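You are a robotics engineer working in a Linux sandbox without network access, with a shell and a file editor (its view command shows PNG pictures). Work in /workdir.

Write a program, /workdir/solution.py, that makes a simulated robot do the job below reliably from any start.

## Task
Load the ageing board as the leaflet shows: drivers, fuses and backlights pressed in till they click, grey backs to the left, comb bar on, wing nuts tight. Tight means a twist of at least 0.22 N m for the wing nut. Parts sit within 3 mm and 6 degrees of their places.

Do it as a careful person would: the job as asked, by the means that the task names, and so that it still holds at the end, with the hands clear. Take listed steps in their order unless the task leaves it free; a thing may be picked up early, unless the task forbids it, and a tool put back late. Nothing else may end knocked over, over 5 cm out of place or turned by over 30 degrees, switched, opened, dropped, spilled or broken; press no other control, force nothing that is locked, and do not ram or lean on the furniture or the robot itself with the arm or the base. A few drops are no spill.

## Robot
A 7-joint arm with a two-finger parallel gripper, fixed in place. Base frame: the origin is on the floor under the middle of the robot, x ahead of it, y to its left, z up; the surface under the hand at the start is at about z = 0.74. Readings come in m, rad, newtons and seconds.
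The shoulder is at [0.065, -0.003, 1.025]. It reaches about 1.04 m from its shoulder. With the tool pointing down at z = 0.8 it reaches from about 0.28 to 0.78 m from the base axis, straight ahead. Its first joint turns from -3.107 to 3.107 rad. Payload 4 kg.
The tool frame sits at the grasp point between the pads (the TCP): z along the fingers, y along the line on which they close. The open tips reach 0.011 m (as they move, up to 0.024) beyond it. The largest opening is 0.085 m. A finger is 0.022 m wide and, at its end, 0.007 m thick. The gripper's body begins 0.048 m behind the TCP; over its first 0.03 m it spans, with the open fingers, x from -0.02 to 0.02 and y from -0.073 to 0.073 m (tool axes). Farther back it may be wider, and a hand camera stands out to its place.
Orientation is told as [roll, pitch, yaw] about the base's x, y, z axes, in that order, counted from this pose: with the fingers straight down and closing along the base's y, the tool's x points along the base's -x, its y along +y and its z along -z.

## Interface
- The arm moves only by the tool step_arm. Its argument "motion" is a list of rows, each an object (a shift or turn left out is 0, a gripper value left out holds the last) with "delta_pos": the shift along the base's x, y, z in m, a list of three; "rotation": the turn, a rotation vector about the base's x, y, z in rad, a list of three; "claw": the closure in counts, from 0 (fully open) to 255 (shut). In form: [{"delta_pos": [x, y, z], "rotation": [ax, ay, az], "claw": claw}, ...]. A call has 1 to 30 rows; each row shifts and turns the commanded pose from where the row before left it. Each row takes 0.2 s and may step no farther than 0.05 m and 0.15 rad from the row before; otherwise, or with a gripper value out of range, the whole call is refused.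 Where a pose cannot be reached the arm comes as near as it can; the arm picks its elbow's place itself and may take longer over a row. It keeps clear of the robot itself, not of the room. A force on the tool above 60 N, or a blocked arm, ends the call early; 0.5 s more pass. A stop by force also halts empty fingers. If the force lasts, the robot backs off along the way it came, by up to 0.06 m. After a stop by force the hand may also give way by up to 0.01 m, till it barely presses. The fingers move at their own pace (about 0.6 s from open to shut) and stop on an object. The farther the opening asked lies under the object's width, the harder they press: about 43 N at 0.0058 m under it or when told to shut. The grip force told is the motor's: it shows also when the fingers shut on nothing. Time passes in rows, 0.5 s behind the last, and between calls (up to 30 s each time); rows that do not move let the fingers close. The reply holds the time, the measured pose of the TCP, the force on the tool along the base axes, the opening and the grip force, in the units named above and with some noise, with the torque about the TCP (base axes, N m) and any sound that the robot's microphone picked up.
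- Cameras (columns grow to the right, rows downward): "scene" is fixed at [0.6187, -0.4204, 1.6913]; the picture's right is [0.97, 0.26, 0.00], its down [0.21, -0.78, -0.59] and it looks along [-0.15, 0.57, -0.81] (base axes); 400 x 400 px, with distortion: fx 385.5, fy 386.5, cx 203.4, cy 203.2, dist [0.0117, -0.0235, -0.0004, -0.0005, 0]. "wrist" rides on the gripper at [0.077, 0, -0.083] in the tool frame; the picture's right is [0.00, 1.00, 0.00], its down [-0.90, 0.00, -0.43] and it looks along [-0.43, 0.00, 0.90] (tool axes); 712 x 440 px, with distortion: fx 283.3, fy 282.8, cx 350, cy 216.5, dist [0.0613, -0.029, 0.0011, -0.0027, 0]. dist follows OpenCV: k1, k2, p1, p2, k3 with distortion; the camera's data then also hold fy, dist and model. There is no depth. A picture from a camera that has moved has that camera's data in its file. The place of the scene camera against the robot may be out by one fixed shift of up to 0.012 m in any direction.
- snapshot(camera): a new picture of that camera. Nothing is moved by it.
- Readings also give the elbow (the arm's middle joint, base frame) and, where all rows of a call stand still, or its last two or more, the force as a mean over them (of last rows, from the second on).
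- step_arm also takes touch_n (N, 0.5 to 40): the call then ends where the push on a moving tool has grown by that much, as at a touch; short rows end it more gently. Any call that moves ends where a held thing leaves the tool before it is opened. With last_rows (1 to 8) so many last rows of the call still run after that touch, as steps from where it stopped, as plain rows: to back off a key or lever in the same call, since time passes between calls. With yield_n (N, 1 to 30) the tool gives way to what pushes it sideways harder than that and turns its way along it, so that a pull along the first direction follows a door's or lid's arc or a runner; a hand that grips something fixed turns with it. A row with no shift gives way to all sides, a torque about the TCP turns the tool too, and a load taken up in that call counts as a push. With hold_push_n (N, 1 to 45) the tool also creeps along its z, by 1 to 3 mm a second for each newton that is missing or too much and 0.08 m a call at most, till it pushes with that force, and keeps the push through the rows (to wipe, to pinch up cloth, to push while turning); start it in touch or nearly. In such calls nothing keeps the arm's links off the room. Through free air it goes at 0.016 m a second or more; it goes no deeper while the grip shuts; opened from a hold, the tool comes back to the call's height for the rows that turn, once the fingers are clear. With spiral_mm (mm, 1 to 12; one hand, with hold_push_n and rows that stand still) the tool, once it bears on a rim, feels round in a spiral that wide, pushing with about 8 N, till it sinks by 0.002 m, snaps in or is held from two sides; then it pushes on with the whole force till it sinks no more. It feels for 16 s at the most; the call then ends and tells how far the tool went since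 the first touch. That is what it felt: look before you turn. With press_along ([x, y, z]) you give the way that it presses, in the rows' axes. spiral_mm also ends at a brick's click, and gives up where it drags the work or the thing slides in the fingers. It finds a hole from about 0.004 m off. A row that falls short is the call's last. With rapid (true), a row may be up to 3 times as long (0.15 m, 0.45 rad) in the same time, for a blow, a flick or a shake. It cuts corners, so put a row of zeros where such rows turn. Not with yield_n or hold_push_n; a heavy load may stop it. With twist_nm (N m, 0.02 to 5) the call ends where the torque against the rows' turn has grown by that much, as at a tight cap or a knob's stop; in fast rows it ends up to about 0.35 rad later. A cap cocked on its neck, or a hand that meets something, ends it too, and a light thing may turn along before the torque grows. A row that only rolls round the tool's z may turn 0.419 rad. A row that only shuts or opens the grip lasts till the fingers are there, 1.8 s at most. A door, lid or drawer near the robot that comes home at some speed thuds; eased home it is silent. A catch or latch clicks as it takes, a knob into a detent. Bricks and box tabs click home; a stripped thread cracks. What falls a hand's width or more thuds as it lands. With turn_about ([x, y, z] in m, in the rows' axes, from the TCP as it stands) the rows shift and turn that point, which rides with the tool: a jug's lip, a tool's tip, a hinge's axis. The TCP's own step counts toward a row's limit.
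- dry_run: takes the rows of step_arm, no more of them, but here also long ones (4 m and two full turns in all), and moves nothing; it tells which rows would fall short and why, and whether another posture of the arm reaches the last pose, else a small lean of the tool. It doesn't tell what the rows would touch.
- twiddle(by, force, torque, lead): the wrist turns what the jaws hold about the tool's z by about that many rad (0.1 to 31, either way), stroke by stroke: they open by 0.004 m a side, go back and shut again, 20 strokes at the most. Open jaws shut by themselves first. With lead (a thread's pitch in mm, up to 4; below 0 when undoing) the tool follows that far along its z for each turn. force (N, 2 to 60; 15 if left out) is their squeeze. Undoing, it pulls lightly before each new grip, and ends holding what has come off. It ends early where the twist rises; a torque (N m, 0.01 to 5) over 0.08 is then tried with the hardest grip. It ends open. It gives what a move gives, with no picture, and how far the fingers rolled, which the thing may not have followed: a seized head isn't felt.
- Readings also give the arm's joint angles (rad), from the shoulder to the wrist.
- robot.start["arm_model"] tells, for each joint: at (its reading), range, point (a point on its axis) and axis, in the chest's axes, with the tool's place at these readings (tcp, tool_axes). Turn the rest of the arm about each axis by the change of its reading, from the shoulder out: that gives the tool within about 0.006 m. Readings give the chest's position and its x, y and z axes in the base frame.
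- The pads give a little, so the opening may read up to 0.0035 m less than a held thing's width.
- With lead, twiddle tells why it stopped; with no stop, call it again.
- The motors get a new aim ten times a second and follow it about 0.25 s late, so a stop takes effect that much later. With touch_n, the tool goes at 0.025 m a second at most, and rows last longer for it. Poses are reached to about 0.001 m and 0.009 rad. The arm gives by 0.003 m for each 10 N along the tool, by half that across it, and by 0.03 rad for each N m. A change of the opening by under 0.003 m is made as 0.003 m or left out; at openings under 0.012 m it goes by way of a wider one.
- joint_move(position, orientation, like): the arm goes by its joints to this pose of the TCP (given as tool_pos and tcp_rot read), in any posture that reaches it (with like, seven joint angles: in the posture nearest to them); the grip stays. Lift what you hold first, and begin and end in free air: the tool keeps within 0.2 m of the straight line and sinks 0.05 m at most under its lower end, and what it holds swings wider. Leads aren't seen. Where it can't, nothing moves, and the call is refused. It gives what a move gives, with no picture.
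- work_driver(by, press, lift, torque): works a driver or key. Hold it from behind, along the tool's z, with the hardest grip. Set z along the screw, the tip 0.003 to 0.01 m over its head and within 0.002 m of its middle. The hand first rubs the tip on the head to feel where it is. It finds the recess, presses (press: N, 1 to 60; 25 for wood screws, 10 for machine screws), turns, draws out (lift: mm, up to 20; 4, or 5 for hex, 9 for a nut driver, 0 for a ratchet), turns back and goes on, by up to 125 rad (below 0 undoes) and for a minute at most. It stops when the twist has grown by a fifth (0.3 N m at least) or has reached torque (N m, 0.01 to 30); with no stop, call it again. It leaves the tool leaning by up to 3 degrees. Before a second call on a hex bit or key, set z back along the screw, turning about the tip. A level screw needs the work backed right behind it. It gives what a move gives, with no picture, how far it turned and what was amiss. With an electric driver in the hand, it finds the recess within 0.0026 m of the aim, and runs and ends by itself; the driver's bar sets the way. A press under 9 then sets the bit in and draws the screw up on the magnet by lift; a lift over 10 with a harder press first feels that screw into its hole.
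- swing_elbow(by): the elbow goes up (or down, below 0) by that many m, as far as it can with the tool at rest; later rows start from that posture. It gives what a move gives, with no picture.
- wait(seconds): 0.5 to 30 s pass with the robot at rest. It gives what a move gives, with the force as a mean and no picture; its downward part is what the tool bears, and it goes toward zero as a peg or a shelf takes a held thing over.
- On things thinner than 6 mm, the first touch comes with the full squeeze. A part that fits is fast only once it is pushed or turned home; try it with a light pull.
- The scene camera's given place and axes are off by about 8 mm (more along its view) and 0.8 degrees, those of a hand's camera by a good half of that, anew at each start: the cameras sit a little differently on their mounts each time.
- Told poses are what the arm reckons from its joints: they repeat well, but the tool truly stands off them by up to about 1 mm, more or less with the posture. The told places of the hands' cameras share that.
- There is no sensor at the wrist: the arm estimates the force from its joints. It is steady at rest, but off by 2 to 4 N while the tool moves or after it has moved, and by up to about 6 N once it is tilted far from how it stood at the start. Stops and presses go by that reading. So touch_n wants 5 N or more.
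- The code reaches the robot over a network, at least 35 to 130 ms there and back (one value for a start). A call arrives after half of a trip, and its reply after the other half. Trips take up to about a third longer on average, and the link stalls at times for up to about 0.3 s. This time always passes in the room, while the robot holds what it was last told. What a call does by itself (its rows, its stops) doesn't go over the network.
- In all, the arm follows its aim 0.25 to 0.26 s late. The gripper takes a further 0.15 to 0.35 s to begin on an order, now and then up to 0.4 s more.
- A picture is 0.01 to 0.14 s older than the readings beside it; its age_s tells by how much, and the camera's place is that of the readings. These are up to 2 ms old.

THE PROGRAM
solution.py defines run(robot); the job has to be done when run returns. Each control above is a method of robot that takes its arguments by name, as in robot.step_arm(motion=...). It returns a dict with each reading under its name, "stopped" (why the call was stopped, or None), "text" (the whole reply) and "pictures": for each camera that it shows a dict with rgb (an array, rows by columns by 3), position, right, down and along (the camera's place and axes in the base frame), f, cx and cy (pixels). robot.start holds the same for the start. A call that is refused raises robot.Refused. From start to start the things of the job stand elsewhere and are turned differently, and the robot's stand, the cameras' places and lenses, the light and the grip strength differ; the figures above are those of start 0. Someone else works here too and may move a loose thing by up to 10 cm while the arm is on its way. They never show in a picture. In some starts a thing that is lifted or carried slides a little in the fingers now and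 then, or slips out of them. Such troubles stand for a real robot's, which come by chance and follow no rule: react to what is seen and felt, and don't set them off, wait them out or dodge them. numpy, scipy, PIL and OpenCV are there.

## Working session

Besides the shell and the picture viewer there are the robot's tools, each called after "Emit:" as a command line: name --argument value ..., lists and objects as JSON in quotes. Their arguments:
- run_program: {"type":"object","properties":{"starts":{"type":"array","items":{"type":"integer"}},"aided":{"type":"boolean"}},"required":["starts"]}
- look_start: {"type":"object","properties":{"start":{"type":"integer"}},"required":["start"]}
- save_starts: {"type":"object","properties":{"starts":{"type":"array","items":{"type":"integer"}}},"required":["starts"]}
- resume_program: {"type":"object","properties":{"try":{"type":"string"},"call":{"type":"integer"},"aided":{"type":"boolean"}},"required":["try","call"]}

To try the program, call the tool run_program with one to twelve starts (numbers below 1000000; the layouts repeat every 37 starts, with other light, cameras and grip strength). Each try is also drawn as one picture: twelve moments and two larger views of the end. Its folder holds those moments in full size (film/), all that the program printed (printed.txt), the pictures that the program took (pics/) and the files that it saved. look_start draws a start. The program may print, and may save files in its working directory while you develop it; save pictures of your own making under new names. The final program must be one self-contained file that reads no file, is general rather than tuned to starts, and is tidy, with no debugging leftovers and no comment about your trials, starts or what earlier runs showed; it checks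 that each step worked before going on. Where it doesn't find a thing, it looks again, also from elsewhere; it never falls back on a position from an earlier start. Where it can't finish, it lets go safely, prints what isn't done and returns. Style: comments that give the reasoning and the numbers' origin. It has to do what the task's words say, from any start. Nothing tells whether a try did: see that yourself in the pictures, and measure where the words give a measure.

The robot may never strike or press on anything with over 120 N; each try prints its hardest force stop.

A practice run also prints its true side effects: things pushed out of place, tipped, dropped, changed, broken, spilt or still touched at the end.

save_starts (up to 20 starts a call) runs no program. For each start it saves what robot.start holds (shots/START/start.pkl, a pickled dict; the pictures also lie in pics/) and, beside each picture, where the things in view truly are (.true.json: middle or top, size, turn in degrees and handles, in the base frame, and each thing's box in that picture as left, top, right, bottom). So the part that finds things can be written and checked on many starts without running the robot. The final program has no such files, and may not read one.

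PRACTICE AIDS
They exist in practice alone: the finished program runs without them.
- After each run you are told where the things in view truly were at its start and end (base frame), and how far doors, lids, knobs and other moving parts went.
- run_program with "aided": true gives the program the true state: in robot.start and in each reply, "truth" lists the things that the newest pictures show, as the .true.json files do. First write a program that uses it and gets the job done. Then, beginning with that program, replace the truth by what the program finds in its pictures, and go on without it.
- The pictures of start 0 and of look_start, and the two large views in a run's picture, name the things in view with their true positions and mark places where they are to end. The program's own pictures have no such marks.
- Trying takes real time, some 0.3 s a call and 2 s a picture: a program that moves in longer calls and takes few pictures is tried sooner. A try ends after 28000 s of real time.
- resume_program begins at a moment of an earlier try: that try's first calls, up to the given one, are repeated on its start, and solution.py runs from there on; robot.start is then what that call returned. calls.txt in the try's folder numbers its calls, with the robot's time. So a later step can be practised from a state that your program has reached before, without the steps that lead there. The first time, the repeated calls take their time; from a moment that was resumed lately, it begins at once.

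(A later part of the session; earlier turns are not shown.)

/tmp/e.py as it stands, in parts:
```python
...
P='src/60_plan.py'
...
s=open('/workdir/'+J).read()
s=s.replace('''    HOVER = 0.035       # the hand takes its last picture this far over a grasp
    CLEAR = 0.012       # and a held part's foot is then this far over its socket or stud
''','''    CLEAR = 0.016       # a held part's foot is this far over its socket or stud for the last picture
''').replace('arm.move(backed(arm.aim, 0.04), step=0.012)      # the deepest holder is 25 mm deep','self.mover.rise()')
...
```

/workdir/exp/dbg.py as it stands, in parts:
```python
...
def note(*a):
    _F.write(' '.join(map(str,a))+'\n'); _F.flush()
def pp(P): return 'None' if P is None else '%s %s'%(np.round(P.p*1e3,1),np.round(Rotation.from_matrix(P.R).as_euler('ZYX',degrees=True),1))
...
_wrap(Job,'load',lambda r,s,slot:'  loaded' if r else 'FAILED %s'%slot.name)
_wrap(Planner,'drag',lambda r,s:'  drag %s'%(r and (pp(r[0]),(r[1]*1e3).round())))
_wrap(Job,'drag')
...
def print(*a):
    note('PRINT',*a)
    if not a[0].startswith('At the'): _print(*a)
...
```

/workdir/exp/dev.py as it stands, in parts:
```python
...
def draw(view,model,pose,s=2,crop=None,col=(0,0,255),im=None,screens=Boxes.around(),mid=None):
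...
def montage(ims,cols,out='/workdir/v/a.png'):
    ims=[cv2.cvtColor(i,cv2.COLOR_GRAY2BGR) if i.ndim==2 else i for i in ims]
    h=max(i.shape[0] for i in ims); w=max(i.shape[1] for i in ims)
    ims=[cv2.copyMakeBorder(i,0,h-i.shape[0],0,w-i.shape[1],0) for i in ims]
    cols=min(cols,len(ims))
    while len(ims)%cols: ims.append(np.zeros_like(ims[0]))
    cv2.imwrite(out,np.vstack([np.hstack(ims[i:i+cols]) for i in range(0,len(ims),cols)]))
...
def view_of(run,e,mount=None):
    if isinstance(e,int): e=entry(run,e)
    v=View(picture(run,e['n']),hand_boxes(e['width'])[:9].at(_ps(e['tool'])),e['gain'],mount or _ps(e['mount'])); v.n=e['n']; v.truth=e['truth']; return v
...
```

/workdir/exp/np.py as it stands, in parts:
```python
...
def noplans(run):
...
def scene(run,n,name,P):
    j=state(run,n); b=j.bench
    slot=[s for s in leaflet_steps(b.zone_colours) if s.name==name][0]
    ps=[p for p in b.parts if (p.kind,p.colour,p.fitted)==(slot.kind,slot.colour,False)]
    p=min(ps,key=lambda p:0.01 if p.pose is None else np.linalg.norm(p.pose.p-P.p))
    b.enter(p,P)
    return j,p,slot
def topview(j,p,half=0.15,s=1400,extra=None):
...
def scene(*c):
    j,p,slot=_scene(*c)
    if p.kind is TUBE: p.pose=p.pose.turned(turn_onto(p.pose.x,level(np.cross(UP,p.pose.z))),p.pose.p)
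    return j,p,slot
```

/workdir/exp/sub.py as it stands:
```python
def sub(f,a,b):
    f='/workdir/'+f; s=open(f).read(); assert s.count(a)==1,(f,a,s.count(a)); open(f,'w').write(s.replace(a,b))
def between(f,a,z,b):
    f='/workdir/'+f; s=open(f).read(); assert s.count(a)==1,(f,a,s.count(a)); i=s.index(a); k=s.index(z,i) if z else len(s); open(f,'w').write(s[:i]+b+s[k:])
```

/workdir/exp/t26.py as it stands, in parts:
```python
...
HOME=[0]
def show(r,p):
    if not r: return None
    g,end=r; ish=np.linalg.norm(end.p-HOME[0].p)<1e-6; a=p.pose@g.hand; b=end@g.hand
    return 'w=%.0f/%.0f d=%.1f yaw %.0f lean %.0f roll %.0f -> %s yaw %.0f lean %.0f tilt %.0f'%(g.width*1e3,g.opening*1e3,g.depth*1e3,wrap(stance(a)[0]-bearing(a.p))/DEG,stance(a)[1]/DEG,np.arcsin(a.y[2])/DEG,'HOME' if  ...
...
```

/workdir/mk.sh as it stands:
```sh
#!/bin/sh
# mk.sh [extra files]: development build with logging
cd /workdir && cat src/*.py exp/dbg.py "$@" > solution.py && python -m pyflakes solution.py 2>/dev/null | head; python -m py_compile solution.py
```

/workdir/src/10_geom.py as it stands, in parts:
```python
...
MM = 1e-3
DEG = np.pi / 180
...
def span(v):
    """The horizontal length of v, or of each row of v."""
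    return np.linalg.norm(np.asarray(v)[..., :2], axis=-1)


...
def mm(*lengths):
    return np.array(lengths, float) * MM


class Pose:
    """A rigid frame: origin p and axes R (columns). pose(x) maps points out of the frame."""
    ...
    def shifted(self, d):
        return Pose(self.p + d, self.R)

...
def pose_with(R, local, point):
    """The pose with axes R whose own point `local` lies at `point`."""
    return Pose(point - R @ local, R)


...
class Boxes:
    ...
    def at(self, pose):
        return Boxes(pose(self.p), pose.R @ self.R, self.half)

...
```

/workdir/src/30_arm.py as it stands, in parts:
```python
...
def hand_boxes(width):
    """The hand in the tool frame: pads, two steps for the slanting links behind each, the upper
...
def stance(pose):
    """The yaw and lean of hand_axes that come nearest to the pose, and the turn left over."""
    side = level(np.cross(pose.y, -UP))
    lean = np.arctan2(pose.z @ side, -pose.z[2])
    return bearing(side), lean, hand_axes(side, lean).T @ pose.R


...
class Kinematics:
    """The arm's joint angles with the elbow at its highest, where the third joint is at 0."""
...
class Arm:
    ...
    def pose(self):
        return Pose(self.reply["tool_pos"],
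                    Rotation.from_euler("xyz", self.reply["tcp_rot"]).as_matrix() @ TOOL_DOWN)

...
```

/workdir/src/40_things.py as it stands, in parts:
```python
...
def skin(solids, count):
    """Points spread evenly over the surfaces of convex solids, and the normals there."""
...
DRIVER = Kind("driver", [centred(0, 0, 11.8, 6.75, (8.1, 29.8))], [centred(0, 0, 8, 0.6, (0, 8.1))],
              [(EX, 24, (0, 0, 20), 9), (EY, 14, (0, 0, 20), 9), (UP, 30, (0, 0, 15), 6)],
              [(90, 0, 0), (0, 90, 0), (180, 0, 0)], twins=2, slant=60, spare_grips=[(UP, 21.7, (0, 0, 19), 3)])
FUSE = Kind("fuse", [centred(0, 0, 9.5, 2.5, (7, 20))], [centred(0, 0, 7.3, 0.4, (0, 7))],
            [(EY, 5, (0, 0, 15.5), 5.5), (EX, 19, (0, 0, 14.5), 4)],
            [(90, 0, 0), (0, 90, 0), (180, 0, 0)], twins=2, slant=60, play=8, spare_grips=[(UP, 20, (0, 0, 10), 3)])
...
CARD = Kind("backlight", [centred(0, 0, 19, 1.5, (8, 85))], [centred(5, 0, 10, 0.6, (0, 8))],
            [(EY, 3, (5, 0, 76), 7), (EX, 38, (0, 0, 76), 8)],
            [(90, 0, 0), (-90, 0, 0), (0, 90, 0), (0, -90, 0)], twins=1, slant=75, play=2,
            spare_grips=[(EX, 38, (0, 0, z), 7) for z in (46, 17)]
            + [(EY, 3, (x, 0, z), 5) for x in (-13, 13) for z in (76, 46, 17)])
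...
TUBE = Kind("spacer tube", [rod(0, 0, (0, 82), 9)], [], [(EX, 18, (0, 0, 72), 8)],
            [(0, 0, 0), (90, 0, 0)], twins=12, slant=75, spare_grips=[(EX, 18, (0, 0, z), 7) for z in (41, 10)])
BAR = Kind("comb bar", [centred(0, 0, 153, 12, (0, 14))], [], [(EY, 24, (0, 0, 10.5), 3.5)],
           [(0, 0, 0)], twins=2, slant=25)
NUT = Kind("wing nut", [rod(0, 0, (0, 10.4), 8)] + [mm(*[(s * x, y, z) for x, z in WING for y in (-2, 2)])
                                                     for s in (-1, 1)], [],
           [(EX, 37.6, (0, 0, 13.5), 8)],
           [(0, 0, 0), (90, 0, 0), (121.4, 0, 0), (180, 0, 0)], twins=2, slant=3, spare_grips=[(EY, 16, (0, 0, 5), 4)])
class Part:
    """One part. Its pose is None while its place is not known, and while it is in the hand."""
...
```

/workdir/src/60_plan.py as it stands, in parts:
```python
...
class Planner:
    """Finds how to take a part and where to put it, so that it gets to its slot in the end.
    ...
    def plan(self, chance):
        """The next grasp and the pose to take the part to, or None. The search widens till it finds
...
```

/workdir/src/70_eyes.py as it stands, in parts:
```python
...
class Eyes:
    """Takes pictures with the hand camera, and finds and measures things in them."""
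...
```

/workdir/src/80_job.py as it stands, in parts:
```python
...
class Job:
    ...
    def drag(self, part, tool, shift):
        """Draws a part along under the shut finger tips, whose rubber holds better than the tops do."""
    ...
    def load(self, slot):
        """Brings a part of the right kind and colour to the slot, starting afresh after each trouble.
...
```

```bash
cd /workdir && python - <<'E'
exec(open('exp/sub.py').read())
sub('exp/dbg.py',"'  drag %s'%(r and (pp(r[0]),(r[1]*1e3).round()))","'  drag '+str(r and (pp(r[0]),(r[1]*1e3).round()))")
E
python sm.py 027; cat ev.sh mv.sh; grep -v '^    #' runs/027_start3/log.txt | sed -n '/== white driver/,$p' | cut -c1-190 | head -150
```

```text
## 027_start3 t 600 unwinds 0 forcestops 0 Traceback
  fuse green zone #326: (w5 d10.0 -0>0H) slip#333 x0.80 NOPLAN 
#!/bin/sh
# ev.sh run from-pattern [width]: events only
sed -n "/$2/,\$p" /workdir/runs/$1/log.txt | grep -v "^    #" | sed 's/ ([0-9].[0-9]s)//; s/  */ /g' | cut -c1-${3:-170}
#!/bin/sh
# mv.sh run from to: all lines between two call numbers
sed -n "/^    #$2 /,/^    #$3 /p" /workdir/runs/$1/log.txt | grep -v picture | sed "s/'stops so far[^']*'//; s/ er=\[[^]]*\]//; s/ ([0-9].[0-9]s)//; s/  */ /g; s/hold_push_n/push/; s/; the commanded pose is now the measured one//; s/\[\]//; s/ Tz=[^ ]*//; s/approached as far as the arm can//" | cut -c1-${4:-200}
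== white driver
  plan driver w=24/34 d=11.0 yaw -73 lean -0 roll -0 -> stage yaw 91 lean -0 at [126. 564. 749.] tilt 90 (7.8s)
  refit #103 driver share 1.00 moved [-0.1  0.3  0.1] rot [ 0.  0. -0.] TRUTH white dri d=[ 0.8 -0.5  1. ] tilt 90/90 yaw -147.0 (0.0s)
  in_hand #112 foot d(tool)=[-0.6  0.   0.7] rot [-0.  -0.2  0.1] share 0.91/0.91 TRUTH white dri d=[-0.5  0.5  1.4] tilt 90/89 yaw 76.0 (0.0s)
  sink True d=[ 0.3  0.  -3.4] (0.0s)
  examine for white driver at [140. 560. 749.]
  match #119 white driver g=1 n=0 score 0.96 [125.1 563.5 746. ] [75.9 -0.  90. ] TRUTH white dri d=[0.5 1.2 1. ] tilt 90/90 yaw 76.0 (0.1s)
  ENTER white driver [125.1 563.5 746. ] [75.9 -0.  90. ] (0.0s)
  plan driver w=24/34 d=9.4 yaw -91 lean 60 roll 0 -> stage yaw -29 lean -30 at [ 80. 460. 772.] tilt 180 (8.2s)
  refit #129 driver share 1.00 moved [0.5 0.3 0. ] rot [ 0.   0.  -0.2] TRUTH white dri d=[-0.1  0.9  1. ] tilt 90/90 yaw 76.0 (0.0s)
  in_hand #139 foot d(tool)=[-0.5 -0.2  0. ] rot [-0.  -0.3  0. ] share 0.86/0.86 TRUTH white dri d=[0.5 0.9 0.5] tilt 180/180 yaw 140.0 (0.0s)
  sink True d=[-0.4 -0.2 -1.3] (0.0s)
  examine for white driver at [ 80. 460. 757.]
  match #146 white driver g=1 n=0 score 0.89 [ 80.6 460.5 769. ] [140.  -0. 180.] TRUTH white dri d=[0.4 0.5 0.9] tilt 180/180 yaw 140.0 (0.1s)
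  ENTER white driver [ 80.6 460.5 769. ] [140.  -0. 180.] (0.0s)
  plan driver w=14/24 d=10.9 yaw 59 lean -40 roll 0 -> stage yaw 91 lean 50 at [ 35. 539. 754.] tilt 90 (3.5s)
  refit #153 driver share 0.91 moved [ 1.3 -0.7  0.3] rot [-0.1  0.   0.3] TRUTH white dri d=[-0.8  1.2  0.6] tilt 180/180 yaw 140.0 (0.0s)
  in_hand #164 foot d(tool)=[-0.1 -0.1 -0.2] rot [-0.  -0.3  0. ] share 0.95/0.95 TRUTH white dri d=[0.2 0.1 1.9] tilt 90/90 yaw -170.0 (0.0s)
  sink True d=[ 0.2  0.3 -1.4] (0.0s)
  examine for white driver at [ 20. 540. 754.]
  match #171 white driver g=1 n=0 score 0.92 [ 35.  539.3 751. ] [ 91.1 -90.  -93. ] TRUTH white dri d=[-0.1  1.2  1. ] tilt 90/90 yaw -2.0 (0.0s)
  ENTER white driver [ 35.  539.3 751. ] [ 91.1 -90.  -93. ] (0.0s)
  plan driver w=14/24 d=11.0 yaw -92 lean 50 roll 0 -> HOME yaw -77 lean -40 at [429. 280. 763.] tilt 0 (3.0s)
  refit #178 driver share 0.98 moved [0.2 0.2 0. ] rot [ 0. -0. -0.] TRUTH white dri d=[-0.4  1.   1. ] tilt 90/90 yaw -2.0 (0.0s)
  in_hand #190 foot d(tool)=[ 0.1 -0.  -0.1] rot [-0.  -0.2  0. ] share 0.90/0.90 TRUTH white dri d=[ 0.9 -0.4  0.7] tilt 0/0 yaw -45.0 (0.0s)
  board_near #190 d=[-0.3  0.6  0.5] (0.0s)
  line_up tool home [438.8 270.8 794.7] (0.3s)
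  push 20 F=[ 1.66 -0.28 16.48]  (0.0s)
  push 28 F=[ 3.3  -0.67 23.81] CLICK (0.0s)
  seat white driver True d=[-0.1 -0.   0.3] (0.0s)
  push 2 F=[ 1.62 -1.26  5.41] CLICK (0.0s)
  push 2 F=[ 0.54 -1.21  2.1 ] CLICK (0.0s)
  refit #199 driver share 0.86 moved [-1.1  0.6  0.2] rot [ 0.1  0.1 -0.1] TRUTH white dri d=[ 1.2 -0.1  1.2] tilt 0/0 yaw -45.0 (0.0s)
  loaded (25.2s)
== green driver
  plan driver w=24/34 d=8.9 yaw 22 lean 10 roll -8 -> stage yaw 90 lean 15 at [154. 556. 749.] tilt 90 (1.8s)
  refit #203 driver share 1.00 moved [ 0.1  0.1 -0.1] rot [ 0.  -0.1 -0.1] TRUTH green dri d=[ 0.4 -0.   1. ] tilt 94/95 yaw 106.0 (0.0s)
  in_hand #216 foot d(tool)=[-1.2 -0.1  1.4] rot [-0.  -0.9  0. ] share 0.81/0.89 TRUTH green dri d=[-0.4  0.3  2.9] tilt 89/91 yaw -104.0 (0.0s)
  sink True d=[-0.1 -0.5 -4.3] (0.0s)
  examine for green driver at [140. 560. 749.]
  match #224 green driver g=1 n=0 score 0.94 [153.1 556.  746. ] [-103.8    0.    90. ] TRUTH green dri d=[0.3 0.5 1. ] tilt 90/90 yaw -104.0 (0.1s)
  ENTER green driver [153.1 556.  746. ] [-103.8    0.    90. ] (0.0s)
  plan driver w=24/34 d=9.1 yaw -92 lean 55 roll 0 -> HOME yaw 19 lean -35 at [484. 225. 763.] tilt 0 (0.1s)
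  refit #235 driver share 0.93 moved [ 0.6  0.5 -0. ] rot [ 0. -0.  0.] TRUTH green dri d=[-0.3 -0.   1.1] tilt 90/90 yaw -104.0 (0.0s)
  in_hand #247 foot d(tool)=[0.1 0.1 0.3] rot [-0.  -0.5 -0. ] share 0.82/0.85 TRUTH green dri d=[ 1.   1.  -0.1] tilt 0/1 yaw -45.0 (0.0s)
  board_near #247 d=[-0.  -0.4  0.7] (0.0s)
  line_up tool home [495.8 236.8 797. ] (0.4s)
  push 20 F=[ 0.31  1.25 16.72]  (0.0s)
  push 28 F=[ 2.26  1.73 24.92]  (0.0s)
  push 35 F=[ 3.65  1.6  31.96] CLICK (0.0s)
  seat green driver True d=[-0.3  0.1 -0. ] (0.0s)
  push 2 F=[1.45 0.69 8.18] CLICK (0.0s)
  push 2 F=[0.78 0.68 3.22] CLICK (0.0s)
  refit #257 driver share 1.00 moved [-0.8 -0.7  0.2] rot [-0.  0. -0.] TRUTH green dri d=[0.8 1.4 1.1] tilt 0/0 yaw -45.0 (0.0s)
  loaded (3.3s)
== orange driver
  plan driver w=24/34 d=10.7 yaw -20 lean -5 roll -0 -> stage yaw -90 lean -5 at [ 663. -105.  749.] tilt 90 (1.9s)
  refit #261 driver share 0.99 moved [-0.2  0.1  0.1] rot [ 0.1  0.1 -0.1] TRUTH orange dr d=[ 0.7 -0.1  0.9] tilt 90/90 yaw 59.0 (0.0s)
  in_hand #268 foot d(tool)=[-0.2 -0.   0.8] rot [-0.   1.2  0. ] share 0.86/0.86 TRUTH orange dr d=[ 0.7 -1.   0.9] tilt 90/89 yaw -10.0 (0.0s)
  sink True d=[-0.1  0.1 -2.9] (0.0s)
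  examine for orange driver at [ 660. -120.  749.]
  match #275 orange driver g=1 n=0 score 0.96 [ 662.2 -105.8  745.9] [-10.2  -0.   90. ] TRUTH orange dr d=[0.4 0.5 1.1] tilt 90/90 yaw -10.0 (0.1s)
  ENTER orange driver [ 662.2 -105.8  745.9] [-10.2  -0.   90. ] (0.0s)
  plan driver w=24/34 d=9.0 yaw 92 lean 60 roll -0 -> HOME yaw 27 lean -30 at [539. 170. 763.] tilt 0 (0.1s)
  refit #283 driver share 0.97 moved [0.2 0.6 0.1] rot [ 0. -0.  0.] TRUTH orange dr d=[ 0.2 -0.1  1. ] tilt 90/90 yaw -10.0 (0.0s)
  in_hand #293 foot d(tool)=[-0.3  0.   0.1] rot [ 0.  -0.1 -0. ] share 0.97/0.97 TRUTH orange dr d=[1.  1.1 0.2] tilt 0/0 yaw -45.0 (0.0s)
  board_near #293 d=[-0.1 -0.2  0.9] (0.0s)
  line_up tool home [550.2 181.  799.5] (0.3s)
  push 20 F=[ 0.48  1.87 15.16]  (0.0s)
  push 28 F=[ 1.8   2.09 23.01] CLICK (0.0s)
  seat orange driver True d=[-1.1 -0.3 -0.1] (0.0s)
  push 2 F=[0.   0.96 8.16] CLICK (0.0s)
  push 2 F=[-0.79  0.83  3.45] CLICK (0.0s)
  refit #302 driver share 1.00 moved [-1.  -0.7  0.2] rot [ 0.  -0.  -0.1] TRUTH orange dr d=[1.8 0.6 1.2] tilt 0/0 yaw -45.0 (0.0s)
  loaded (3.0s)
== fuse of the white zone
  plan fuse w=5/15 d=9.2 yaw -48 lean -5 roll 0 -> HOME yaw -74 lean -5 at [454. 255. 764.] tilt 0 (0.2s)
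  refit #309 fuse share 0.74 moved [-0.9 -1.8 -0.1] rot [ 4.  -4.  -0.2] TRUTH purple fu d=[0.4 1.4 0.3] tilt 8/6 yaw -45.0 (0.0s)
  in_hand #318 foot d(tool)=[-0.5 -0.4 -0.3] rot [-0.  -0.1 -0. ] share 0.80/0.81 TRUTH purple fu d=[-0.1  0.  -0.4] tilt 2/0 yaw -45.0 (0.0s)
  board_near #318 d=[-0.1  0.3  0.2] (0.0s)
  line_up tool home [454.5 254.4 799.2] (0.2s)
  push 20 F=[1.55 1.35 9.81] CLICK (0.0s)
  seat fuse of the white zone True d=[-0.3 -0.   1.8] (0.0s)
  push 2 F=[2.47 2.24 2.74] CLICK (0.0s)
  refit #325 fuse share 0.96 moved [-0.9  0.1  0. ] rot [ 0. -0.  0.] TRUTH purple fu d=[ 0.5 -0.1  1.2] tilt 1/0 yaw -45.0 (0.0s)
  loaded (0.5s)
== fuse of the green zone
  plan fuse w=5/15 d=10.0 yaw -44 lean -0 roll 0 -> HOME yaw -66 lean 0 at [509. 200. 764.] tilt 0 (0.2s)
  refit #328 fuse share 0.80 moved [-1.4 -2.1 -0. ] rot [ 1.7 -1.7  0.1] TRUTH purple fu d=[-252.   263.5   18.2] tilt 1/2 yaw -45.0 (0.0s)
  !! Mover.go: Trouble('a move was stopped: stopped in row 9: the held thing left the tool; the commanded pose is now the measured one')
  !! Job.line_up: Trouble('a move was stopped: stopped in row 9: the held thing left the tool; the commanded pose is now the measured one')
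  !! Job.insert: Trouble('a move was stopped: stopped in row 9: the held thing left the tool; the commanded pose is now the measured one')
PRINT At the fuse of the green zone: a move was stopped: stopped in row 9: the held thing left the tool; the commanded pose is now the measured one.
  recovered likely [539.7  98.4 739.2] [-44.7  -0.    1.3] (0.0s)
  examine for purple fuse at [540.  98. 749.]
  match #338 purple fuse g=1 n=0 score -0.50 [539.7  98.4 739.2] [-44.7  -0.    1.3] TRUTH purple fu d=[-85.5 156.7  25.8] tilt 1/1 yaw -45.0 (0.0s)
  match #338 purple fuse g=174 n=0 score 0.80 [578.4  69.1 739.4] [-64.5  -0.9  64.4] TRUTH purple fu d=[-116.2  189.7   31.3] tilt 1/64 yaw -45.0 (2.1s)
  ENTER purple fuse [578.4  69.1 739.4] [-64.5  -0.9  64.4] (0.0s)
  plan NONE [578.4  69.1 739.4] [-64.5  -0.9  64.4] (0.5s)
Traceback (most recent call last):
  File "solution.py", line 2179, in run
    try: _run(robot)
         ~~~~^^^^^^^
  File "solution.py", line 2094, in run
    step()
    ~~~~^^
  File "solution.py", line 2079, in work
    waiting = [slot for slot in waiting if not self.load(slot)]
                                               ~~~~~~~~~^^^^^^
  File "solution.py", line 2148, in g
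    try: r=f(*a,**k)
           ~^^^^^^^^
  File "solution.py", line 2148, in g
    try: r=f(*a,**k)
           ~^^^^^^^^
  File "solution.py", line 2057, in load
    if self.advance(part, slot, 0.5 * troubles, stir):
       ~~~~~~~~~~~~^^^^^^^^^^^^^^^^^^^^^^^^^^^^^^^^^^
  File "solution.py", line 2026, in advance
    if (stir or step is None) and (drag := planner.drag()):
                                           ~~~~~~~~~~~~^^
  File "solution.py", line 2151, in g
    if after: note(after(r,*a,**k),'(%.1fs)'%(time.process_time()-t))
                   ~~~~~^^^^^^^^^^
  File "solution.py", line 2190, in <lambda>
    _wrap(Planner,'drag',lambda r,s:'  drag %s'%(r and (pp(r[0]),(r[1]*1e3).round())))
                                    ~~~~~~~~~~~^^~~~~~~~~~~~~~~~~~~~~~~~~~~~~~~~~~~~~
TypeError: not all arguments converted during string formatting

PRINT   drag %s'%(r and (pp(r[0]),(r[1]*1e3).round())))
                                    ~~~~~~~~~~~^^~~~~~~~~~~~~~~~~~~~~~~~~~~~~~~~~~~~~
TypeError: not all arguments converted during string formatting

END cpu 58
```

```bash
cd /workdir && grep -n "shell" old/src_025/*.py | cut -c1-220; grep -n "UP, 30" old/src_025/*.py | cut -c1-200; grep -h "plan driver w=30" runs/02[2345]*/log.txt | wc -l;  grep -h "plan driver w=22" runs/02[2345]*/log.txt | wc -l; grep -h -A6 "plan driver w=30" runs/02[2345]*/log.txt | grep -v "^    #" | cut -c1-150 | head -20; cat exp/np.py | head -50
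```

```text
old/src_025/40_things.py:81:        self.clicks, (self.skin, self.normals), self.shell = bool(blade), skin(body, 240), skin(body, 6000)[0]
old/src_025/60_plan.py:120:            faces = [kind.shell[np.abs((kind.shell - point) @ square - side * width) < 0.7 * MM] for side in (0.5, -0.5)]
old/src_025/40_things.py:105:              [(EX, 24, (0, 0, 20), 9), (EY, 14, (0, 0, 20), 9), (UP, 30, (0, 0, 15), 6)],
16
6
  plan driver w=30 open=40 pick yaw -91 lean 60 -> stage yaw -149 lean -30 at [114. 645. 752.] tilt 90 hand [-15.1  16.1  15. ] (4.4s)
  refit #103 driver share 0.99 moved [ 0.2 -0.1  0. ] rot [ 0.  -0.  -0.1] TRUTH white dri d=[-0.  -0.5  0.6] tilt 90/91 yaw -12.0 (0.0s)
--
  plan driver w=30 open=40 pick yaw -91 lean 60 -> stage yaw -149 lean -31 at [-68. 589. 752.] tilt 90 hand [-14.8  15.7  15. ] (5.0s)
  refit #99 driver share 0.99 moved [ 0.1 -0.3  0.1] rot [ 0.   0.  -0.2] TRUTH white dri d=[-0.   0.1 -0. ] tilt 90/91 yaw 0.0 (0.0s)
--
  plan driver w=30 open=40 pick yaw -91 lean 60 -> stage yaw 149 lean -31 at [477. 455. 752.] tilt 90 hand [14.8 15.7 15. ] (4.5s)
  refit #123 driver share 0.99 moved [-0.1  0.2  0.1] rot [ 0.1  0.  -0.1] TRUTH white dri d=[-0.2  0.6 -0. ] tilt 90/91 yaw 129.0 (0.0s)
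--
  plan driver w=30 open=40 pick yaw -91 lean 60 -> stage yaw -59 lean -31 at [ -7. 593. 751.] tilt 90 hand [-14.9  15.6  15. ] (6.0s)
  refit #101 driver share 0.99 moved [-0.2  0.   0. ] rot [-0.   0.  -0.2] TRUTH white dri d=[ 0.  -0.3 -0.2] tilt 90/91 yaw 0.0 (0.0s)
--
  plan driver w=30 open=40 pick yaw -91 lean 60 -> stage yaw 119 lean -30 at [321. 495. 752.] tilt 90 hand [15.  15.8 15. ] (5.6s)
  refit #111 driver share 1.00 moved [0.4 0.1 0.1] rot [ 0.   0.  -0.1] TRUTH white dri d=[-0.7 -0.2  0.1] tilt 90/91 yaw 136.0 (0.0s)
--
  plan driver w=30 open=40 pick yaw -91 lean 60 -> stage yaw -149 lean -30 at [114. 645. 752.] tilt 90 hand [-15.   15.9  15. ] (4.6s)
  refit #101 driver share 0.97 moved [ 0.1 -0.5  0. ] rot [ 0. -0. -0.] TRUTH white dri d=[0.2 0.5 0.1] tilt 90/91 yaw -12.0 (0.0s)
--
  plan driver w=30 open=40 pick yaw -91 lean 60 -> stage yaw 149 lean -31 at [477. 455. 752.] tilt 90 hand [14.8 15.6 15. ] (4.7s)
  refit #123 driver share 1.00 moved [-0.4  0.2  0.2] rot [0.  0.  0.1] TRUTH white dri d=[ 0.8  0.4 -0.3] tilt 90/91 yaw 128.0 (0.0s)
exec(open('/workdir/exp/dev.py').read())
import re,collections
def parse_pose(s):
    a,b=re.findall(r'\[(.*?)\]',s)[:2]
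    return Pose(np.array(a.split(),float)*MM,Rotation.from_euler('ZYX',np.array(b.split(),float),degrees=True).as_matrix())
def noplans(run):
    n=None; slot=None; out=[]
    for l in open(f'/workdir/runs/{run}/log.txt'):
        m=re.match(r'    #(\d+) picture',l)
        if m: n=int(m[1])
        if l.startswith('== '): slot=l[3:].strip()
        if l.startswith('  plan NONE'):
            P=parse_pose(l)
            if not out or out[-1][2]!=slot or np.linalg.norm(out[-1][3].p-P.p)>5*MM: out.append((run,n,slot,P))
    return out
def scene(run,n,name,P):
    j=state(run,n); b=j.bench
    slot=[s for s in leaflet_steps(b.zone_colours) if s.name==name][0]
    ps=[p for p in b.parts if (p.kind,p.colour,p.fitted)==(slot.kind,slot.colour,False)]
    p=min(ps,key=lambda p:0.01 if p.pose is None else np.linalg.norm(p.pose.p-P.p))
    b.enter(p,P)
    return j,p,slot
def topview(j,p,half=0.15,s=1400,extra=None):
    b=j.bench; c=p.middle; im=np.full((int(2*half*s),)*2+(3,),255,'u1')
    def px(q): return np.rint(np.column_stack([(c[1]-q[:,1]+half)*s,(c[0]-q[:,0]+half)*s])).astype(np.int32)
    def dr(B,col,fill=False):
        for k in np.argsort(B.p[:,2]+B.extent()[:,2]):
            q=B.corners()[k]; h=cv2.convexHull(px(q))
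            if fill:
                g=int(np.clip(230-(q[:,2].max()-b.table)*2000,40,230)); cv2.fillConvexPoly(im,h,(g,g,g))
            cv2.polylines(im,[h],True,col,1)
    dr(b.tops()+b.known(but=p),(0,0,0),True); dr(p.kind.boxes.at(p.pose),(0,0,255))
    for q in px(b.specks): cv2.circle(im,tuple(map(int,q)),1,(255,0,0),-1)
    if extra is not None: dr(extra,(0,160,0))
    return im
def why(P,g,pose):
    tool=pose@g.hand; hand=hand_boxes(g.opening)+hand_boxes(g.width); K=P.mover.arm.kinematics
    hit=[k%12 for k in range(24) if hand[[k]].at(tool).meets(P.obstacles)]
    if hit: return 'hit:'+'+'.join(sorted({('pad','l1','l2','l3')[h%4] if h<8 else ('body','wrist','cam','cam2')[h-8] for h in hit}))
    if K.strain(tool.p,tool.R)>=0.6: return 'strain'
    if K.forearm(tool).meets(P.obstacles): return 'forearm'
    return 'ok' if P.works(g,pose) else 'rise'
CASES=[c for s in (0,3,6,7) for c in noplans('025_start%d'%s)]
if __name__=='__main__':
    ims=[]
    for k,c in enumerate(CASES):
        j,p,slot=scene(*c); b=j.bench; P=Planner(j.mover,p,b.board@slot.pose)
        G=list(grasps_of(p.kind,p.pose,b.under(p.middle)[2],p.kind.grips+p.kind.spare_grips,SHIFTS))
        print(k,c[:3],pp(c[3]),'r=%.2f'%span(p.middle),len(G),collections.Counter(why(P,g,p.pose) for g in G[::3]).most_common(4))
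        im=topview(j,p,0.12 if p.kind is not BAR else 0.2,1400 if p.kind is not BAR else 840); cv2.putText(im,str(k),(5,20),0,0.7,(0,0,255),2); ims.append(im)
```

```bash
cd /workdir && python - <<'E'
exec(open('exp/sub.py').read())
sub('src/40_things.py',"skin(body, 240), skin(body, 6000)[0]","skin(body, 240), skin(solids, 6000)[0]")
t=open('exp/np.py').read()
t=t.replace("CASES=[c for s in (0,3,6,7) for c in noplans('025_start%d'%s)]","CASES=[c for r in (sys.argv[1:] if __name__=='__main__' and sys.argv[1:] and 'start' in sys.argv[1] else ['025_start%d'%s for s in (0,3,6,7)]) for c in noplans(r)]")
open('exp/np.py','w').write(t)
E
tail -3 exp/np.py; cat exp/t32.py; python exp/np.py 027_start3; ls runs/027_start3/pics | tail -6
```

```text
    j,p,slot=_scene(*c)
    if p.kind is TUBE: p.pose=p.pose.turned(turn_onto(p.pose.x,level(np.cross(UP,p.pose.z))),p.pose.p)
    return j,p,slot
__name__='x'
exec(open('/workdir/exp/np.py').read()); exec(open('/workdir/exp/t26.py').read().split("exec(open('/workdir/exp/dev.py').read())")[1].split("if __name__")[0])
ims=[]
for k,c in enumerate(CASES):
    if len(sys.argv)>1 and str(k) not in sys.argv[1:]: continue
    j,p,slot=scene(*c); b=j.bench; HOME[0]=b.board@slot.pose; P=Planner(j.mover,p,HOME[0])
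    t=time.time(); r=P.plan(0); t1=time.time(); d=P.drag(); t2=time.time()
    print(k,c[2],len(P.spots),show(r,p),'%.0fs'%(t1-t),'drag',d and ((d[1]*1e3).round(),round(stance(d[0])[1]/DEG)),'%.0fs'%(t2-t1))
    im=topview(j,p,0.12 if p.kind is not BAR else 0.2,1000 if p.kind is not BAR else 600,d and p.kind.boxes.at(p.pose.shifted(d[1]))+hand_boxes(MM)[[0,4,8]].at(d[0])); cv2.putText(im,str(k),(5,20),0,0.7,(0,0,255),2); ims.append(im)
montage(ims,5)
0 ('027_start3', 342, 'fuse of the green zone') [578.4  69.1 739.4] [-64.5  -0.9  64.4] r=0.57 717 [('hit:pad', 82), ('hit:l1+pad', 41), ('hit:l1+l2+l3+pad+wrist', 18), ('hit:pad+wrist', 17)]
384_wrist.json
384_wrist.png
386_wrist.json
386_wrist.png
388_wrist.json
388_wrist.png
```

```bash
cd /workdir && cat > exp/t33.py <<'E'
# t33.py run [k..]: NOPLAN cases of a run: top view + last picture
__name__='x'
exec(open('/workdir/exp/np.py').read()); exec(open('/workdir/exp/t26.py').read().split("exec(open('/workdir/exp/dev.py').read())")[1].split("if __name__")[0])
ims=[]
for k,c in enumerate(noplans(sys.argv[1])):
    if len(sys.argv)>2 and str(k) not in sys.argv[2:]: continue
    j,p,slot=scene(*c); b=j.bench; HOME[0]=b.board@slot.pose; P=Planner(j.mover,p,HOME[0])
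    t=time.time(); r=P.plan(0); t1=time.time(); d=P.drag(); t2=time.time()
    print(k,c[1:3],len(P.spots),show(r,p),'%.0fs'%(t1-t),'drag',d and ((d[1]*1e3).round(),round(stance(d[0])[1]/DEG)),'%.0fs'%(t2-t1))
    im=topview(j,p,0.1 if p.kind is not BAR else 0.2,1500 if p.kind is not BAR else 750,d and p.kind.boxes.at(p.pose.shifted(d[1]))+hand_boxes(MM)[[0,4,8]].at(d[0])); cv2.putText(im,str(k),(5,20),0,0.7,(0,0,255),2); ims.append(im)
    ims.append(draw(view_of(c[0],c[1]),p.kind.model,p.pose,s=3 if p.kind.radius<0.03 else 2,crop=150,mid=p.kind.middle))
montage(ims,4)
E
python exp/t33.py 027_start3
```

```text
0 (342, 'fuse of the green zone') 7 None 1s drag (array([-30.,  52.,   0.]), 0) 1s
```

View /workdir/v/a.png

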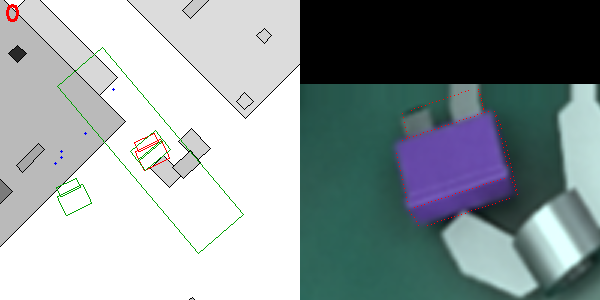

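```bash
cd /workdir && cat > exp/resume.py <<'E'
# resume harness: RES=(run, picture number) must be defined before this file
def _ps(o): return None if o is None else Pose(o[1],o[2])
_K=Kinematics(pickle.load(open('/workdir/shots/%d/start.pkl'%(int(RES[0].split('start')[1])%37),'rb')))
Kinematics.__init__=lambda s,x:s.__dict__.update(_K.__dict__)
def _survey(self):
    e=[e for e in pickle.load(open(f'/workdir/runs/{RES[0]}/log.pkl','rb')) if e['n']<=RES[1]][-1]; b=self.bench
    b.board,b.plate,b.rack,b.leaflet=map(_ps,e['fix']); b.table=e['table']; b.rim=e['rim']; b.zone_colours=e['zones']
    b.specks,b.speck_colours=e['specks'][0].astype(float),e['specks'][1].astype(int)
    KINDS={k.name:k for k in (DRIVER,FUSE,CARD,TUBE,BAR,NUT)}
    for name,col,pose,f in e['parts']:
        p=Part(KINDS[name],col,_ps(pose)); p.fitted=f; p.measured=f or p.kind in (DRIVER,BAR,NUT); b.parts.append(p)
        if p.pose is None and len(RES)>2: p.likely=pose_with(np.eye(3),p.kind.middle,mm(*RES[2]))
    self.mount=_ps(e['mount']); self.gain=e['gain']
    note('== white driver')
Eyes.survey=_survey
_ldr=Job.load
def _ldr2(self,slot):
    if any(p.fitted and p.kind is slot.kind and span(p.pose.p-(self.bench.board@slot.pose).p)<0.01 for p in self.bench.parts):
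        self.undone.remove(slot.name); return True
    return _ldr(self,slot)
Job.load=_ldr2
E
cat > rs.sh <<'E'
#!/bin/sh
# rs.sh RUN N [x,y,z of the lost part] [extra files]: build for resuming
cd /workdir; r=$1; n=$2; l=$3; shift; shift; shift
echo "RES=('$r',$n${l:+,($l)})" > exp/_res.py; ./mk.sh exp/_res.py exp/resume.py "$@"
E
chmod +x rs.sh; ls shots | tr '\n' ' '; ./rs.sh 027_start3 342 571,66,745; tail -4 runs/027_start3/calls.txt | cut -c1-100
```

```text
0 1 10 11 12 13 14 15 16 17 18 19 2 20 21 22 23 3 4 5 6 7 8 9 339 597.5 s step_arm
340 597.5 s snapshot
341 599.7 s step_arm
342 599.8 s snapshot
```

Emit:
resume_program --try "027_start3" --call 342 --aided true

```text
start 3: the program ran to its end; ended at 1975 s after 711 calls; force stops 0; side effects: none; picture: runs/028_start3/film.png
truly, at the start (base frame, m): blue comb bar middle [0.364, 0.146, 0.747], turned -49.0 degrees; silver spacer tube middle [0.754, 0.097, 0.785], turned -45.0 degrees; silver spacer tube middle [0.811, 0.04, 0.785], turned -45.0 degrees; white plug-in backlight middle [0.282, 0.453, 0.786], turned -45.0 degrees; white plug-in backlight middle [0.291, 0.551, 0.786], turned -45.0 degrees; white plug-in backlight middle [0.277, 0.353, 0.786], turned -45.0 degrees; green plug-in backlight middle [0.185, 0.445, 0.786], turned -45.0 degrees; green plug-in backlight middle [0.383, 0.459, 0.786], turned -45.0 degrees; green plug-in backlight middle [0.236, 0.499, 0.786], turned -45.0 degrees; orange plug-in backlight middle [0.337, 0.505, 0.786], turned -45.0 degrees; orange plug-in backlight middle [0.33, 0.406, 0.786], turned -45.0 degrees; orange plug-in backlight middle [0.231, 0.399, 0.786], turned -45.0 degrees; green driver block middle [0.77, -0.082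, 0.75], turned 106.0 degrees; orange driver block middle [0.646, -0.135, 0.747], turned 59.0 degrees; white driver block middle [0.713, 0.206, 0.747], turned -147.0 degrees; purple fuse middle [0.668, 0.032, 0.757], turned -45.0 degrees
truly, at the end (base frame, m): blue comb bar middle [0.537, 0.253, 0.851], turned -45.0 degrees; silver spacer tube middle [0.437, 0.352, 0.803], turned -45.0 degrees; silver spacer tube middle [0.634, 0.154, 0.803], turned -105.0 degrees; white plug-in backlight middle [0.481, 0.308, 0.806], turned -45.0 degrees; white plug-in backlight middle [0.499, 0.29, 0.806], turned -45.0 degrees; white plug-in backlight middle [0.462, 0.326, 0.806], turned -45.0 degrees; green plug-in backlight middle [0.536, 0.253, 0.806], turned -45.0 degrees; green plug-in backlight middle [0.517, 0.271, 0.806], turned -45.0 degrees; green plug-in backlight middle [0.554, 0.234, 0.806], turned -45.0 degrees; orange plug-in backlight middle [0.609, 0.179, 0.806], turned -45.0 degrees; orange plug-in backlight middle [0.573, 0.216, 0.807], turned -45.0 degrees; orange plug-in backlight middle [0.591, 0.198, 0.807], turned -45.0 degrees; green driver block middle [0.484, 0.226, 0.779], turned -45.0 degrees; orange driver block middle [0.54, 0.17, 0.779], turned -45.0 degrees; white driver block middle [0.429, 0.281, 0.779], turned -45.0 degrees; purple fuse middle [0.454, 0.255, 0.775], turned -45.0 degrees
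The board is loaded.
```

```bash
cd /workdir && python sm.py 028; ./ev.sh 028_start3 '== fuse of the green' 150 | head -60; grep -A12 "^  drag" runs/028_start3/log.txt | cut -c1-170 | head -30
```

```text
## 028_start3 t 1975 unwinds 0 forcestops 0 
  fuse green zone #7: NOPLAN x0.82 NOPLAN x0.82 (w19 d3.8 10>10s) x0.83 (w19 d2.6 50>-36s) (w5 d10.0 -0>0H) 
  left wing nut #370: (w38 d9.4 -0>62s) !is not in the fingers as i#376 x x0.82 (w38 d6.0 5>-26s) x0.84 (w38 d4.4 -40>53s) slip#421 x0.80 (w37 d2.7 -35>28s) !is not in the fingers as i#437 x x0.83 (w38 d4.5 -40>54s) x x0.83 (w37 d2.8 -40>23s) !is not in the fingers as i#478 x x0.84 (w38 d4.2 -40>53s) x0.74 (w38 d10.7 0>-0H) 
== fuse of the green zone
 plan NONE [578.1 69.5 738.8] [-65.1 1.4 63.7]
 drag ('[570. 65.7 774.1] [-49.4 0. 180. ]', array([-30., 52., 0.]))
 push 7 F=[ 0.57 -0.99 4.92] 
 examine for purple fuse at [540. 118. 743.]
 match #15 purple fuse g=1 n=0 score -0.34 [550.4 123.4 738.4] [-61. 6.4 65.5] TRUTH purple fu d=[-88.7 136.4 32.5] tilt 1/66 yaw -45.0
 match #15 purple fuse g=174 n=0 score 0.82 [580.1 71.6 741.7] [121.1 -0. -90. ] TRUTH purple fu d=[-117.5 188.6 33.3] tilt 1/90 yaw -45.0
 ENTER purple fuse [580.1 71.6 741.7] [121.1 -0. -90. ]
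 plan NONE [580.1 71.6 741.7] [121.1 -0. -90. ]
 drag ('[571.5 66.4 768.4] [-43.9 0. 180. ]', array([-42., 42., 0.]))
 push 7 F=[ 1.11 -0.18 4.52] 
 examine for purple fuse at [529. 109. 742.]
 match #28 purple fuse g=1 n=0 score -0.50 [537.6 114. 741.7] [121.1 -0. -90. ] TRUTH purple fu d=[-75.1 146.2 33.3] tilt 1/90 yaw -45.0
 match #28 purple fuse g=174 n=0 score 0.82 [577.8 75.1 741.7] [126.8 -0. -90. ] TRUTH purple fu d=[-115.8 185.9 33.3] tilt 1/90 yaw -45.0
 ENTER purple fuse [577.8 75.1 741.7] [126.8 -0. -90. ]
 plan fuse w=19/29 d=3.8 yaw 30 lean 10 roll 0 -> stage yaw 60 lean 10 at [ 747. -193. 745.] tilt 90
 refit #35 fuse share 0.90 moved [-0.1 0. -0.1] rot [-0. -0. -0.1] TRUTH purple fu d=[-115.7 185.8 33.4] tilt 1/90 yaw -45.0
 in_hand #43 foot d(tool)=[ 0. 0.1 -0. ] rot [-0.1 -0.3 0. ] share 0.75/0.75 TRUTH purple fu d=[-285.6 454.7 -9.8] tilt 1/90 yaw -45.0
 sink True d=[ 0.7 -0.1 -3. ]
 push 2 F=[-0.59 -0.44 4.57] 
 push 2 F=[ 0.05 -0.57 3.75] 
 examine for purple fuse at [ 740. -200. 745.]
 match #51 purple fuse g=1 n=0 score 0.83 [ 748.2 -192.9 740.5] [133.8 -2.7 -86. ] TRUTH purple fu d=[-287. 454.8 33.8] tilt 1/86 yaw -45.0
 ENTER purple fuse [ 748.2 -192.9 740.5] [133.8 -2.7 -86. ]
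 plan fuse w=19/29 d=2.6 yaw 60 lean 50 roll -0 -> stage yaw -130 lean -36 at [707. -6. 747.] tilt 0
 refit #58 fuse share 0.78 moved [ 0.4 -0.1 -0.1] rot [-0. 0. 0.] TRUTH purple fu d=[-287.4 454.9 33.9] tilt 1/86 yaw -45.0
 in_hand #69 foot d(tool)=[-3.1 0. 5.1] rot [ 0. 0.2 -0. ] share 0.75/0.95 TRUTH purple fu d=[-257.3 257.6 -18.6] tilt 1/0 yaw -45.0
 sink True d=[ 2.3 1.1 -2. ]
 push 2 F=[-1.13 -0.57 3.02] 
 plan fuse w=5/15 d=10.0 yaw -44 lean -0 roll 0 -> HOME yaw -66 lean 0 at [509. 200. 764.] tilt 0
 refit #79 fuse share 0.97 moved [ 0.1 -1.1 -0.1] rot [-2.8 2.8 -0.5] TRUTH purple fu d=[-253.5 262.5 18.2] tilt 1/4 yaw -45.0
 in_hand #87 foot d(tool)=[-0.3 -0.2 -0. ] rot [-0.1 0. 0. ] share 0.88/0.88 TRUTH purple fu d=[-55.6 55.3 -22.2] tilt 1/0 yaw -45.0
 board_near #87 d=[-0.3 -0. 0.2]
 line_up tool home [508.8 199.9 798.1]
 push 20 F=[-0.02 -0.89 15.02] 
 push 28 F=[ 2.96 1.39 16.78] CLICK
 seat fuse of the green zone True d=[-0.7 0.4 1.1]
 push 2 F=[4.03 1.95 5.23] CLICK
 push 2 F=[3.13 1.91 3.96] CLICK
 refit #96 fuse share 1.00 moved [-1.1 0.6 0.1] rot [-0. -0. 0.] TRUTH purple fu d=[-54.4 54.5 1.2] tilt 1/0 yaw -45.0
 loaded (16.9s)
== fuse of the orange zone
 plan fuse w=5/15 d=5.0 yaw -41 lean -0 roll 0 -> HOME yaw -59 lean 0 at [565. 145. 764.] tilt 0
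 refit #99 fuse share 0.68 moved [-0.7 -1.4 -0.1] rot [ 5.1 -5.1 0.2] TRUTH purple fu d=[-291.6 301.7 18.3] tilt 1/7 yaw -45.0
 in_hand #106 foot d(tool)=[-0.2 -0.3 0. ] rot [0. 0. 0.] share 0.96/0.96 TRUTH purple fu d=[-110.9 110.6 -21.6] tilt 1/0 yaw -45.0
 board_near #106 d=[-0. 0.2 0.1]
 line_up tool home [564.7 144.6 804.1]
 push 20 F=[ 1.09 0.72 13.34] 
 push 28 F=[-0.12 -0.01 22.82] 
 push 35 F=[ 1.17 0.33 24.38] CLICK
 seat fuse of the orange zone True d=[-0.3 -0.3 0.6]
 push 2 F=[2.09 1.26 9.2 ] CLICK
 push 2 F=[2.29 1.35 4.44] CLICK
 push 2 F=[2.72 1.45 2.77] CLICK
 refit #117 fuse share 1.00 moved [-0.9 0.5 0. ] rot [0. 0. 0.] TRUTH purple fu d=[-109.8 109.8 1.2] tilt 1/0 yaw -45.0
 loaded
== white backlight 1
 plan backlight w=38/48 d=10.3 yaw 83 lean -10 roll -0 -> HOME yaw 100 lean -10 at [462. 326. 763.] tilt 0
 refit #121 backlight share 1.00 moved [ 1.3 -1.4 0.1] rot [0.7 0.7 0.1] TRUTH white plu d=[ 0.4 1.1 -0.1] tilt 2/1 yaw -45.0
 in_hand #130 foot d(tool)=[ 0. -0.3 0.1] rot [-0. 0.2 -0. ] share 0.86/0.87 TRUTH white plu d=[0.3 0.6 0.5] tilt 1/0 yaw -45.0
  drag ('[570.   65.7 774.1] [-49.4   0.  180. ]', array([-30.,  52.,   0.])) (0.7s)
    #7 12 t=616 p=[569.5  65.3 803.7] e=[-0.5 -0.4 -0.4] er=[-0.2 -0.1  0.1] F=[-0.61  0.19  0.66] Tz=0.17 w=0.0 
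    #8 4 t=617 p=[569.9  65.3 794.7] e=[-0.1 -0.4  0.6] er=[-0.2 -0.1  0.1] F=[ 0.4  -0.26  0.75] Tz=0.05 w=0.0 
    #9 8{'touch_n': 7} t=619 p=[569.4  64.6 768.8] e=[-0.6 -1.   4.7] er=[-0.1 -0.   0.1] F=[0.9 0.2 2.8] Tz=0.06 w=0.0 ['touch']
    #10 4 t=621 p=[569.4  64.7 768.6] e=[ 0.1 -0.8  1.7] er=[-0.2 -0.1  0.1] F=[ 0.57 -0.99  4.92] Tz=0.07 w=0.0 
  push 7 F=[ 0.57 -0.99  4.92]  (0.0s)
    #11 13{'touch_n': 18} t=624 p=[538.8 114.  766.5] e=[-0.5 -3.5 -0.4] er=[-0.3 -0.  -0.1] F=[-0.8 -5.4  0.8] Tz=-0.02 w=0.0 
    #12 6 t=626 p=[539.5 117.2 801.5] e=[ 0.2 -0.3 -0.4] er=[-0.2  0.   0.1] F=[ 0.03  1.27 -0.18] Tz=-0.04 w=0.0 
  examine for purple fuse at [540. 118. 743.]
    #13 4 t=627 p=[539.2 116.8 821.7] e=[-0.2 -0.6 -0.1] er=[-0.1  0.   0.1] F=[-0.02  0.35 -0.08] Tz=0.11 w=0.0 
    #14 12 t=630 p=[432.4 173.  824.4] e=[-0.4 -0.2  0.5] er=[-0.   0.1  0. ] F=[0.59 0.13 0.64] Tz=0.05 w=85.3 
    #15 picture
    #16 8 t=632 p=[537.5 116.9 824. ] e=[-0.3 -0.2  0.1] er=[-0.   0.1  0. ] F=[-0.79  0.13 -0.57] Tz=0.05 w=85.3 
--
  drag ('[571.5  66.4 768.4] [-43.9   0.  180. ]', array([-42.,  42.,   0.])) (1.2s)
    #20 12 t=643 p=[571.1  66.3 798.7] e=[-0.4 -0.1  0.3] er=[ 0.2  0.  -0.2] F=[-0.13  0.39 -0.23] Tz=0.07 w=0.0 
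    #21 4 t=644 p=[571.5  66.  789.4] e=[-0.  -0.4  1. ] er=[ 0.2  0.  -0.2] F=[0.49 0.32 0.64] Tz=0.02 w=0.0 
    #22 8{'touch_n': 7} t=646 p=[572.1  66.6 768.4] e=[ 0.6  0.3 10. ] er=[ 0.   0.1 -0.1] F=[ 0.1 -0.4  2.8] Tz=0.01 w=0.0 ['touch']
    #23 4 t=648 p=[572.   66.6 768.3] e=[1.1 0.3 1.8] er=[ 0.1 -0.1 -0.1] F=[ 1.11 -0.18  4.52] Tz=0.01 w=0.0 
  push 7 F=[ 1.11 -0.18  4.52]  (0.0s)
    #24 12{'touch_n': 18} t=651 p=[528.8 108.1 765.9] e=[ 0.3 -0.6 -0.6] er=[ 0.  -0.1 -0.1] F=[1.9 0.  0.7] Tz=-0.08 w=0.0 
    #25 6 t=653 p=[529.5 108.2 800.9] e=[ 1.1 -0.5 -0.6] er=[ 0.1  0.  -0.1] F=[-0.99 -0.08 -0.64] Tz=0.01 w=0.0 
  examine for purple fuse at [529. 109. 742.]
    #26 4 t=654 p=[529.3 108.2 821.1] e=[ 0.6 -0.4 -0.3] er=[ 0.1  0.  -0.1] F=[ 0.37  1.47 -0.18] Tz=0.1 w=0.0 
    #27 12 t=657 p=[422.8 166.  822.7] e=[0.3 0.3 0.4] er=[-0.2 -0.  -0. ] F=[0.41 0.56 0.12] Tz=-0.02 w=85.3 
    #28 picture
    #29 8 t=659 p=[526.6 108.1 821.5] e=[-0.2 -0.3 -0.8] er=[-0.2 -0.  -0. ] F=[-0.68  0.43 -0.15] Tz=0.05 w=85.3 
--
  drag ('[443.2 136.7 782.9] [-51.9   0.  180. ]', array([ 87., -50.,   0.])) (3.2s)
    #456 14 t=1378 p=[443.2 137.2 801.9] e=[-0.   0.5 -1. ] er=[-0.2 -0.1  0.1] F=[-0.18 -1.41  0.16] Tz=-0.15 w=0.0 
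```

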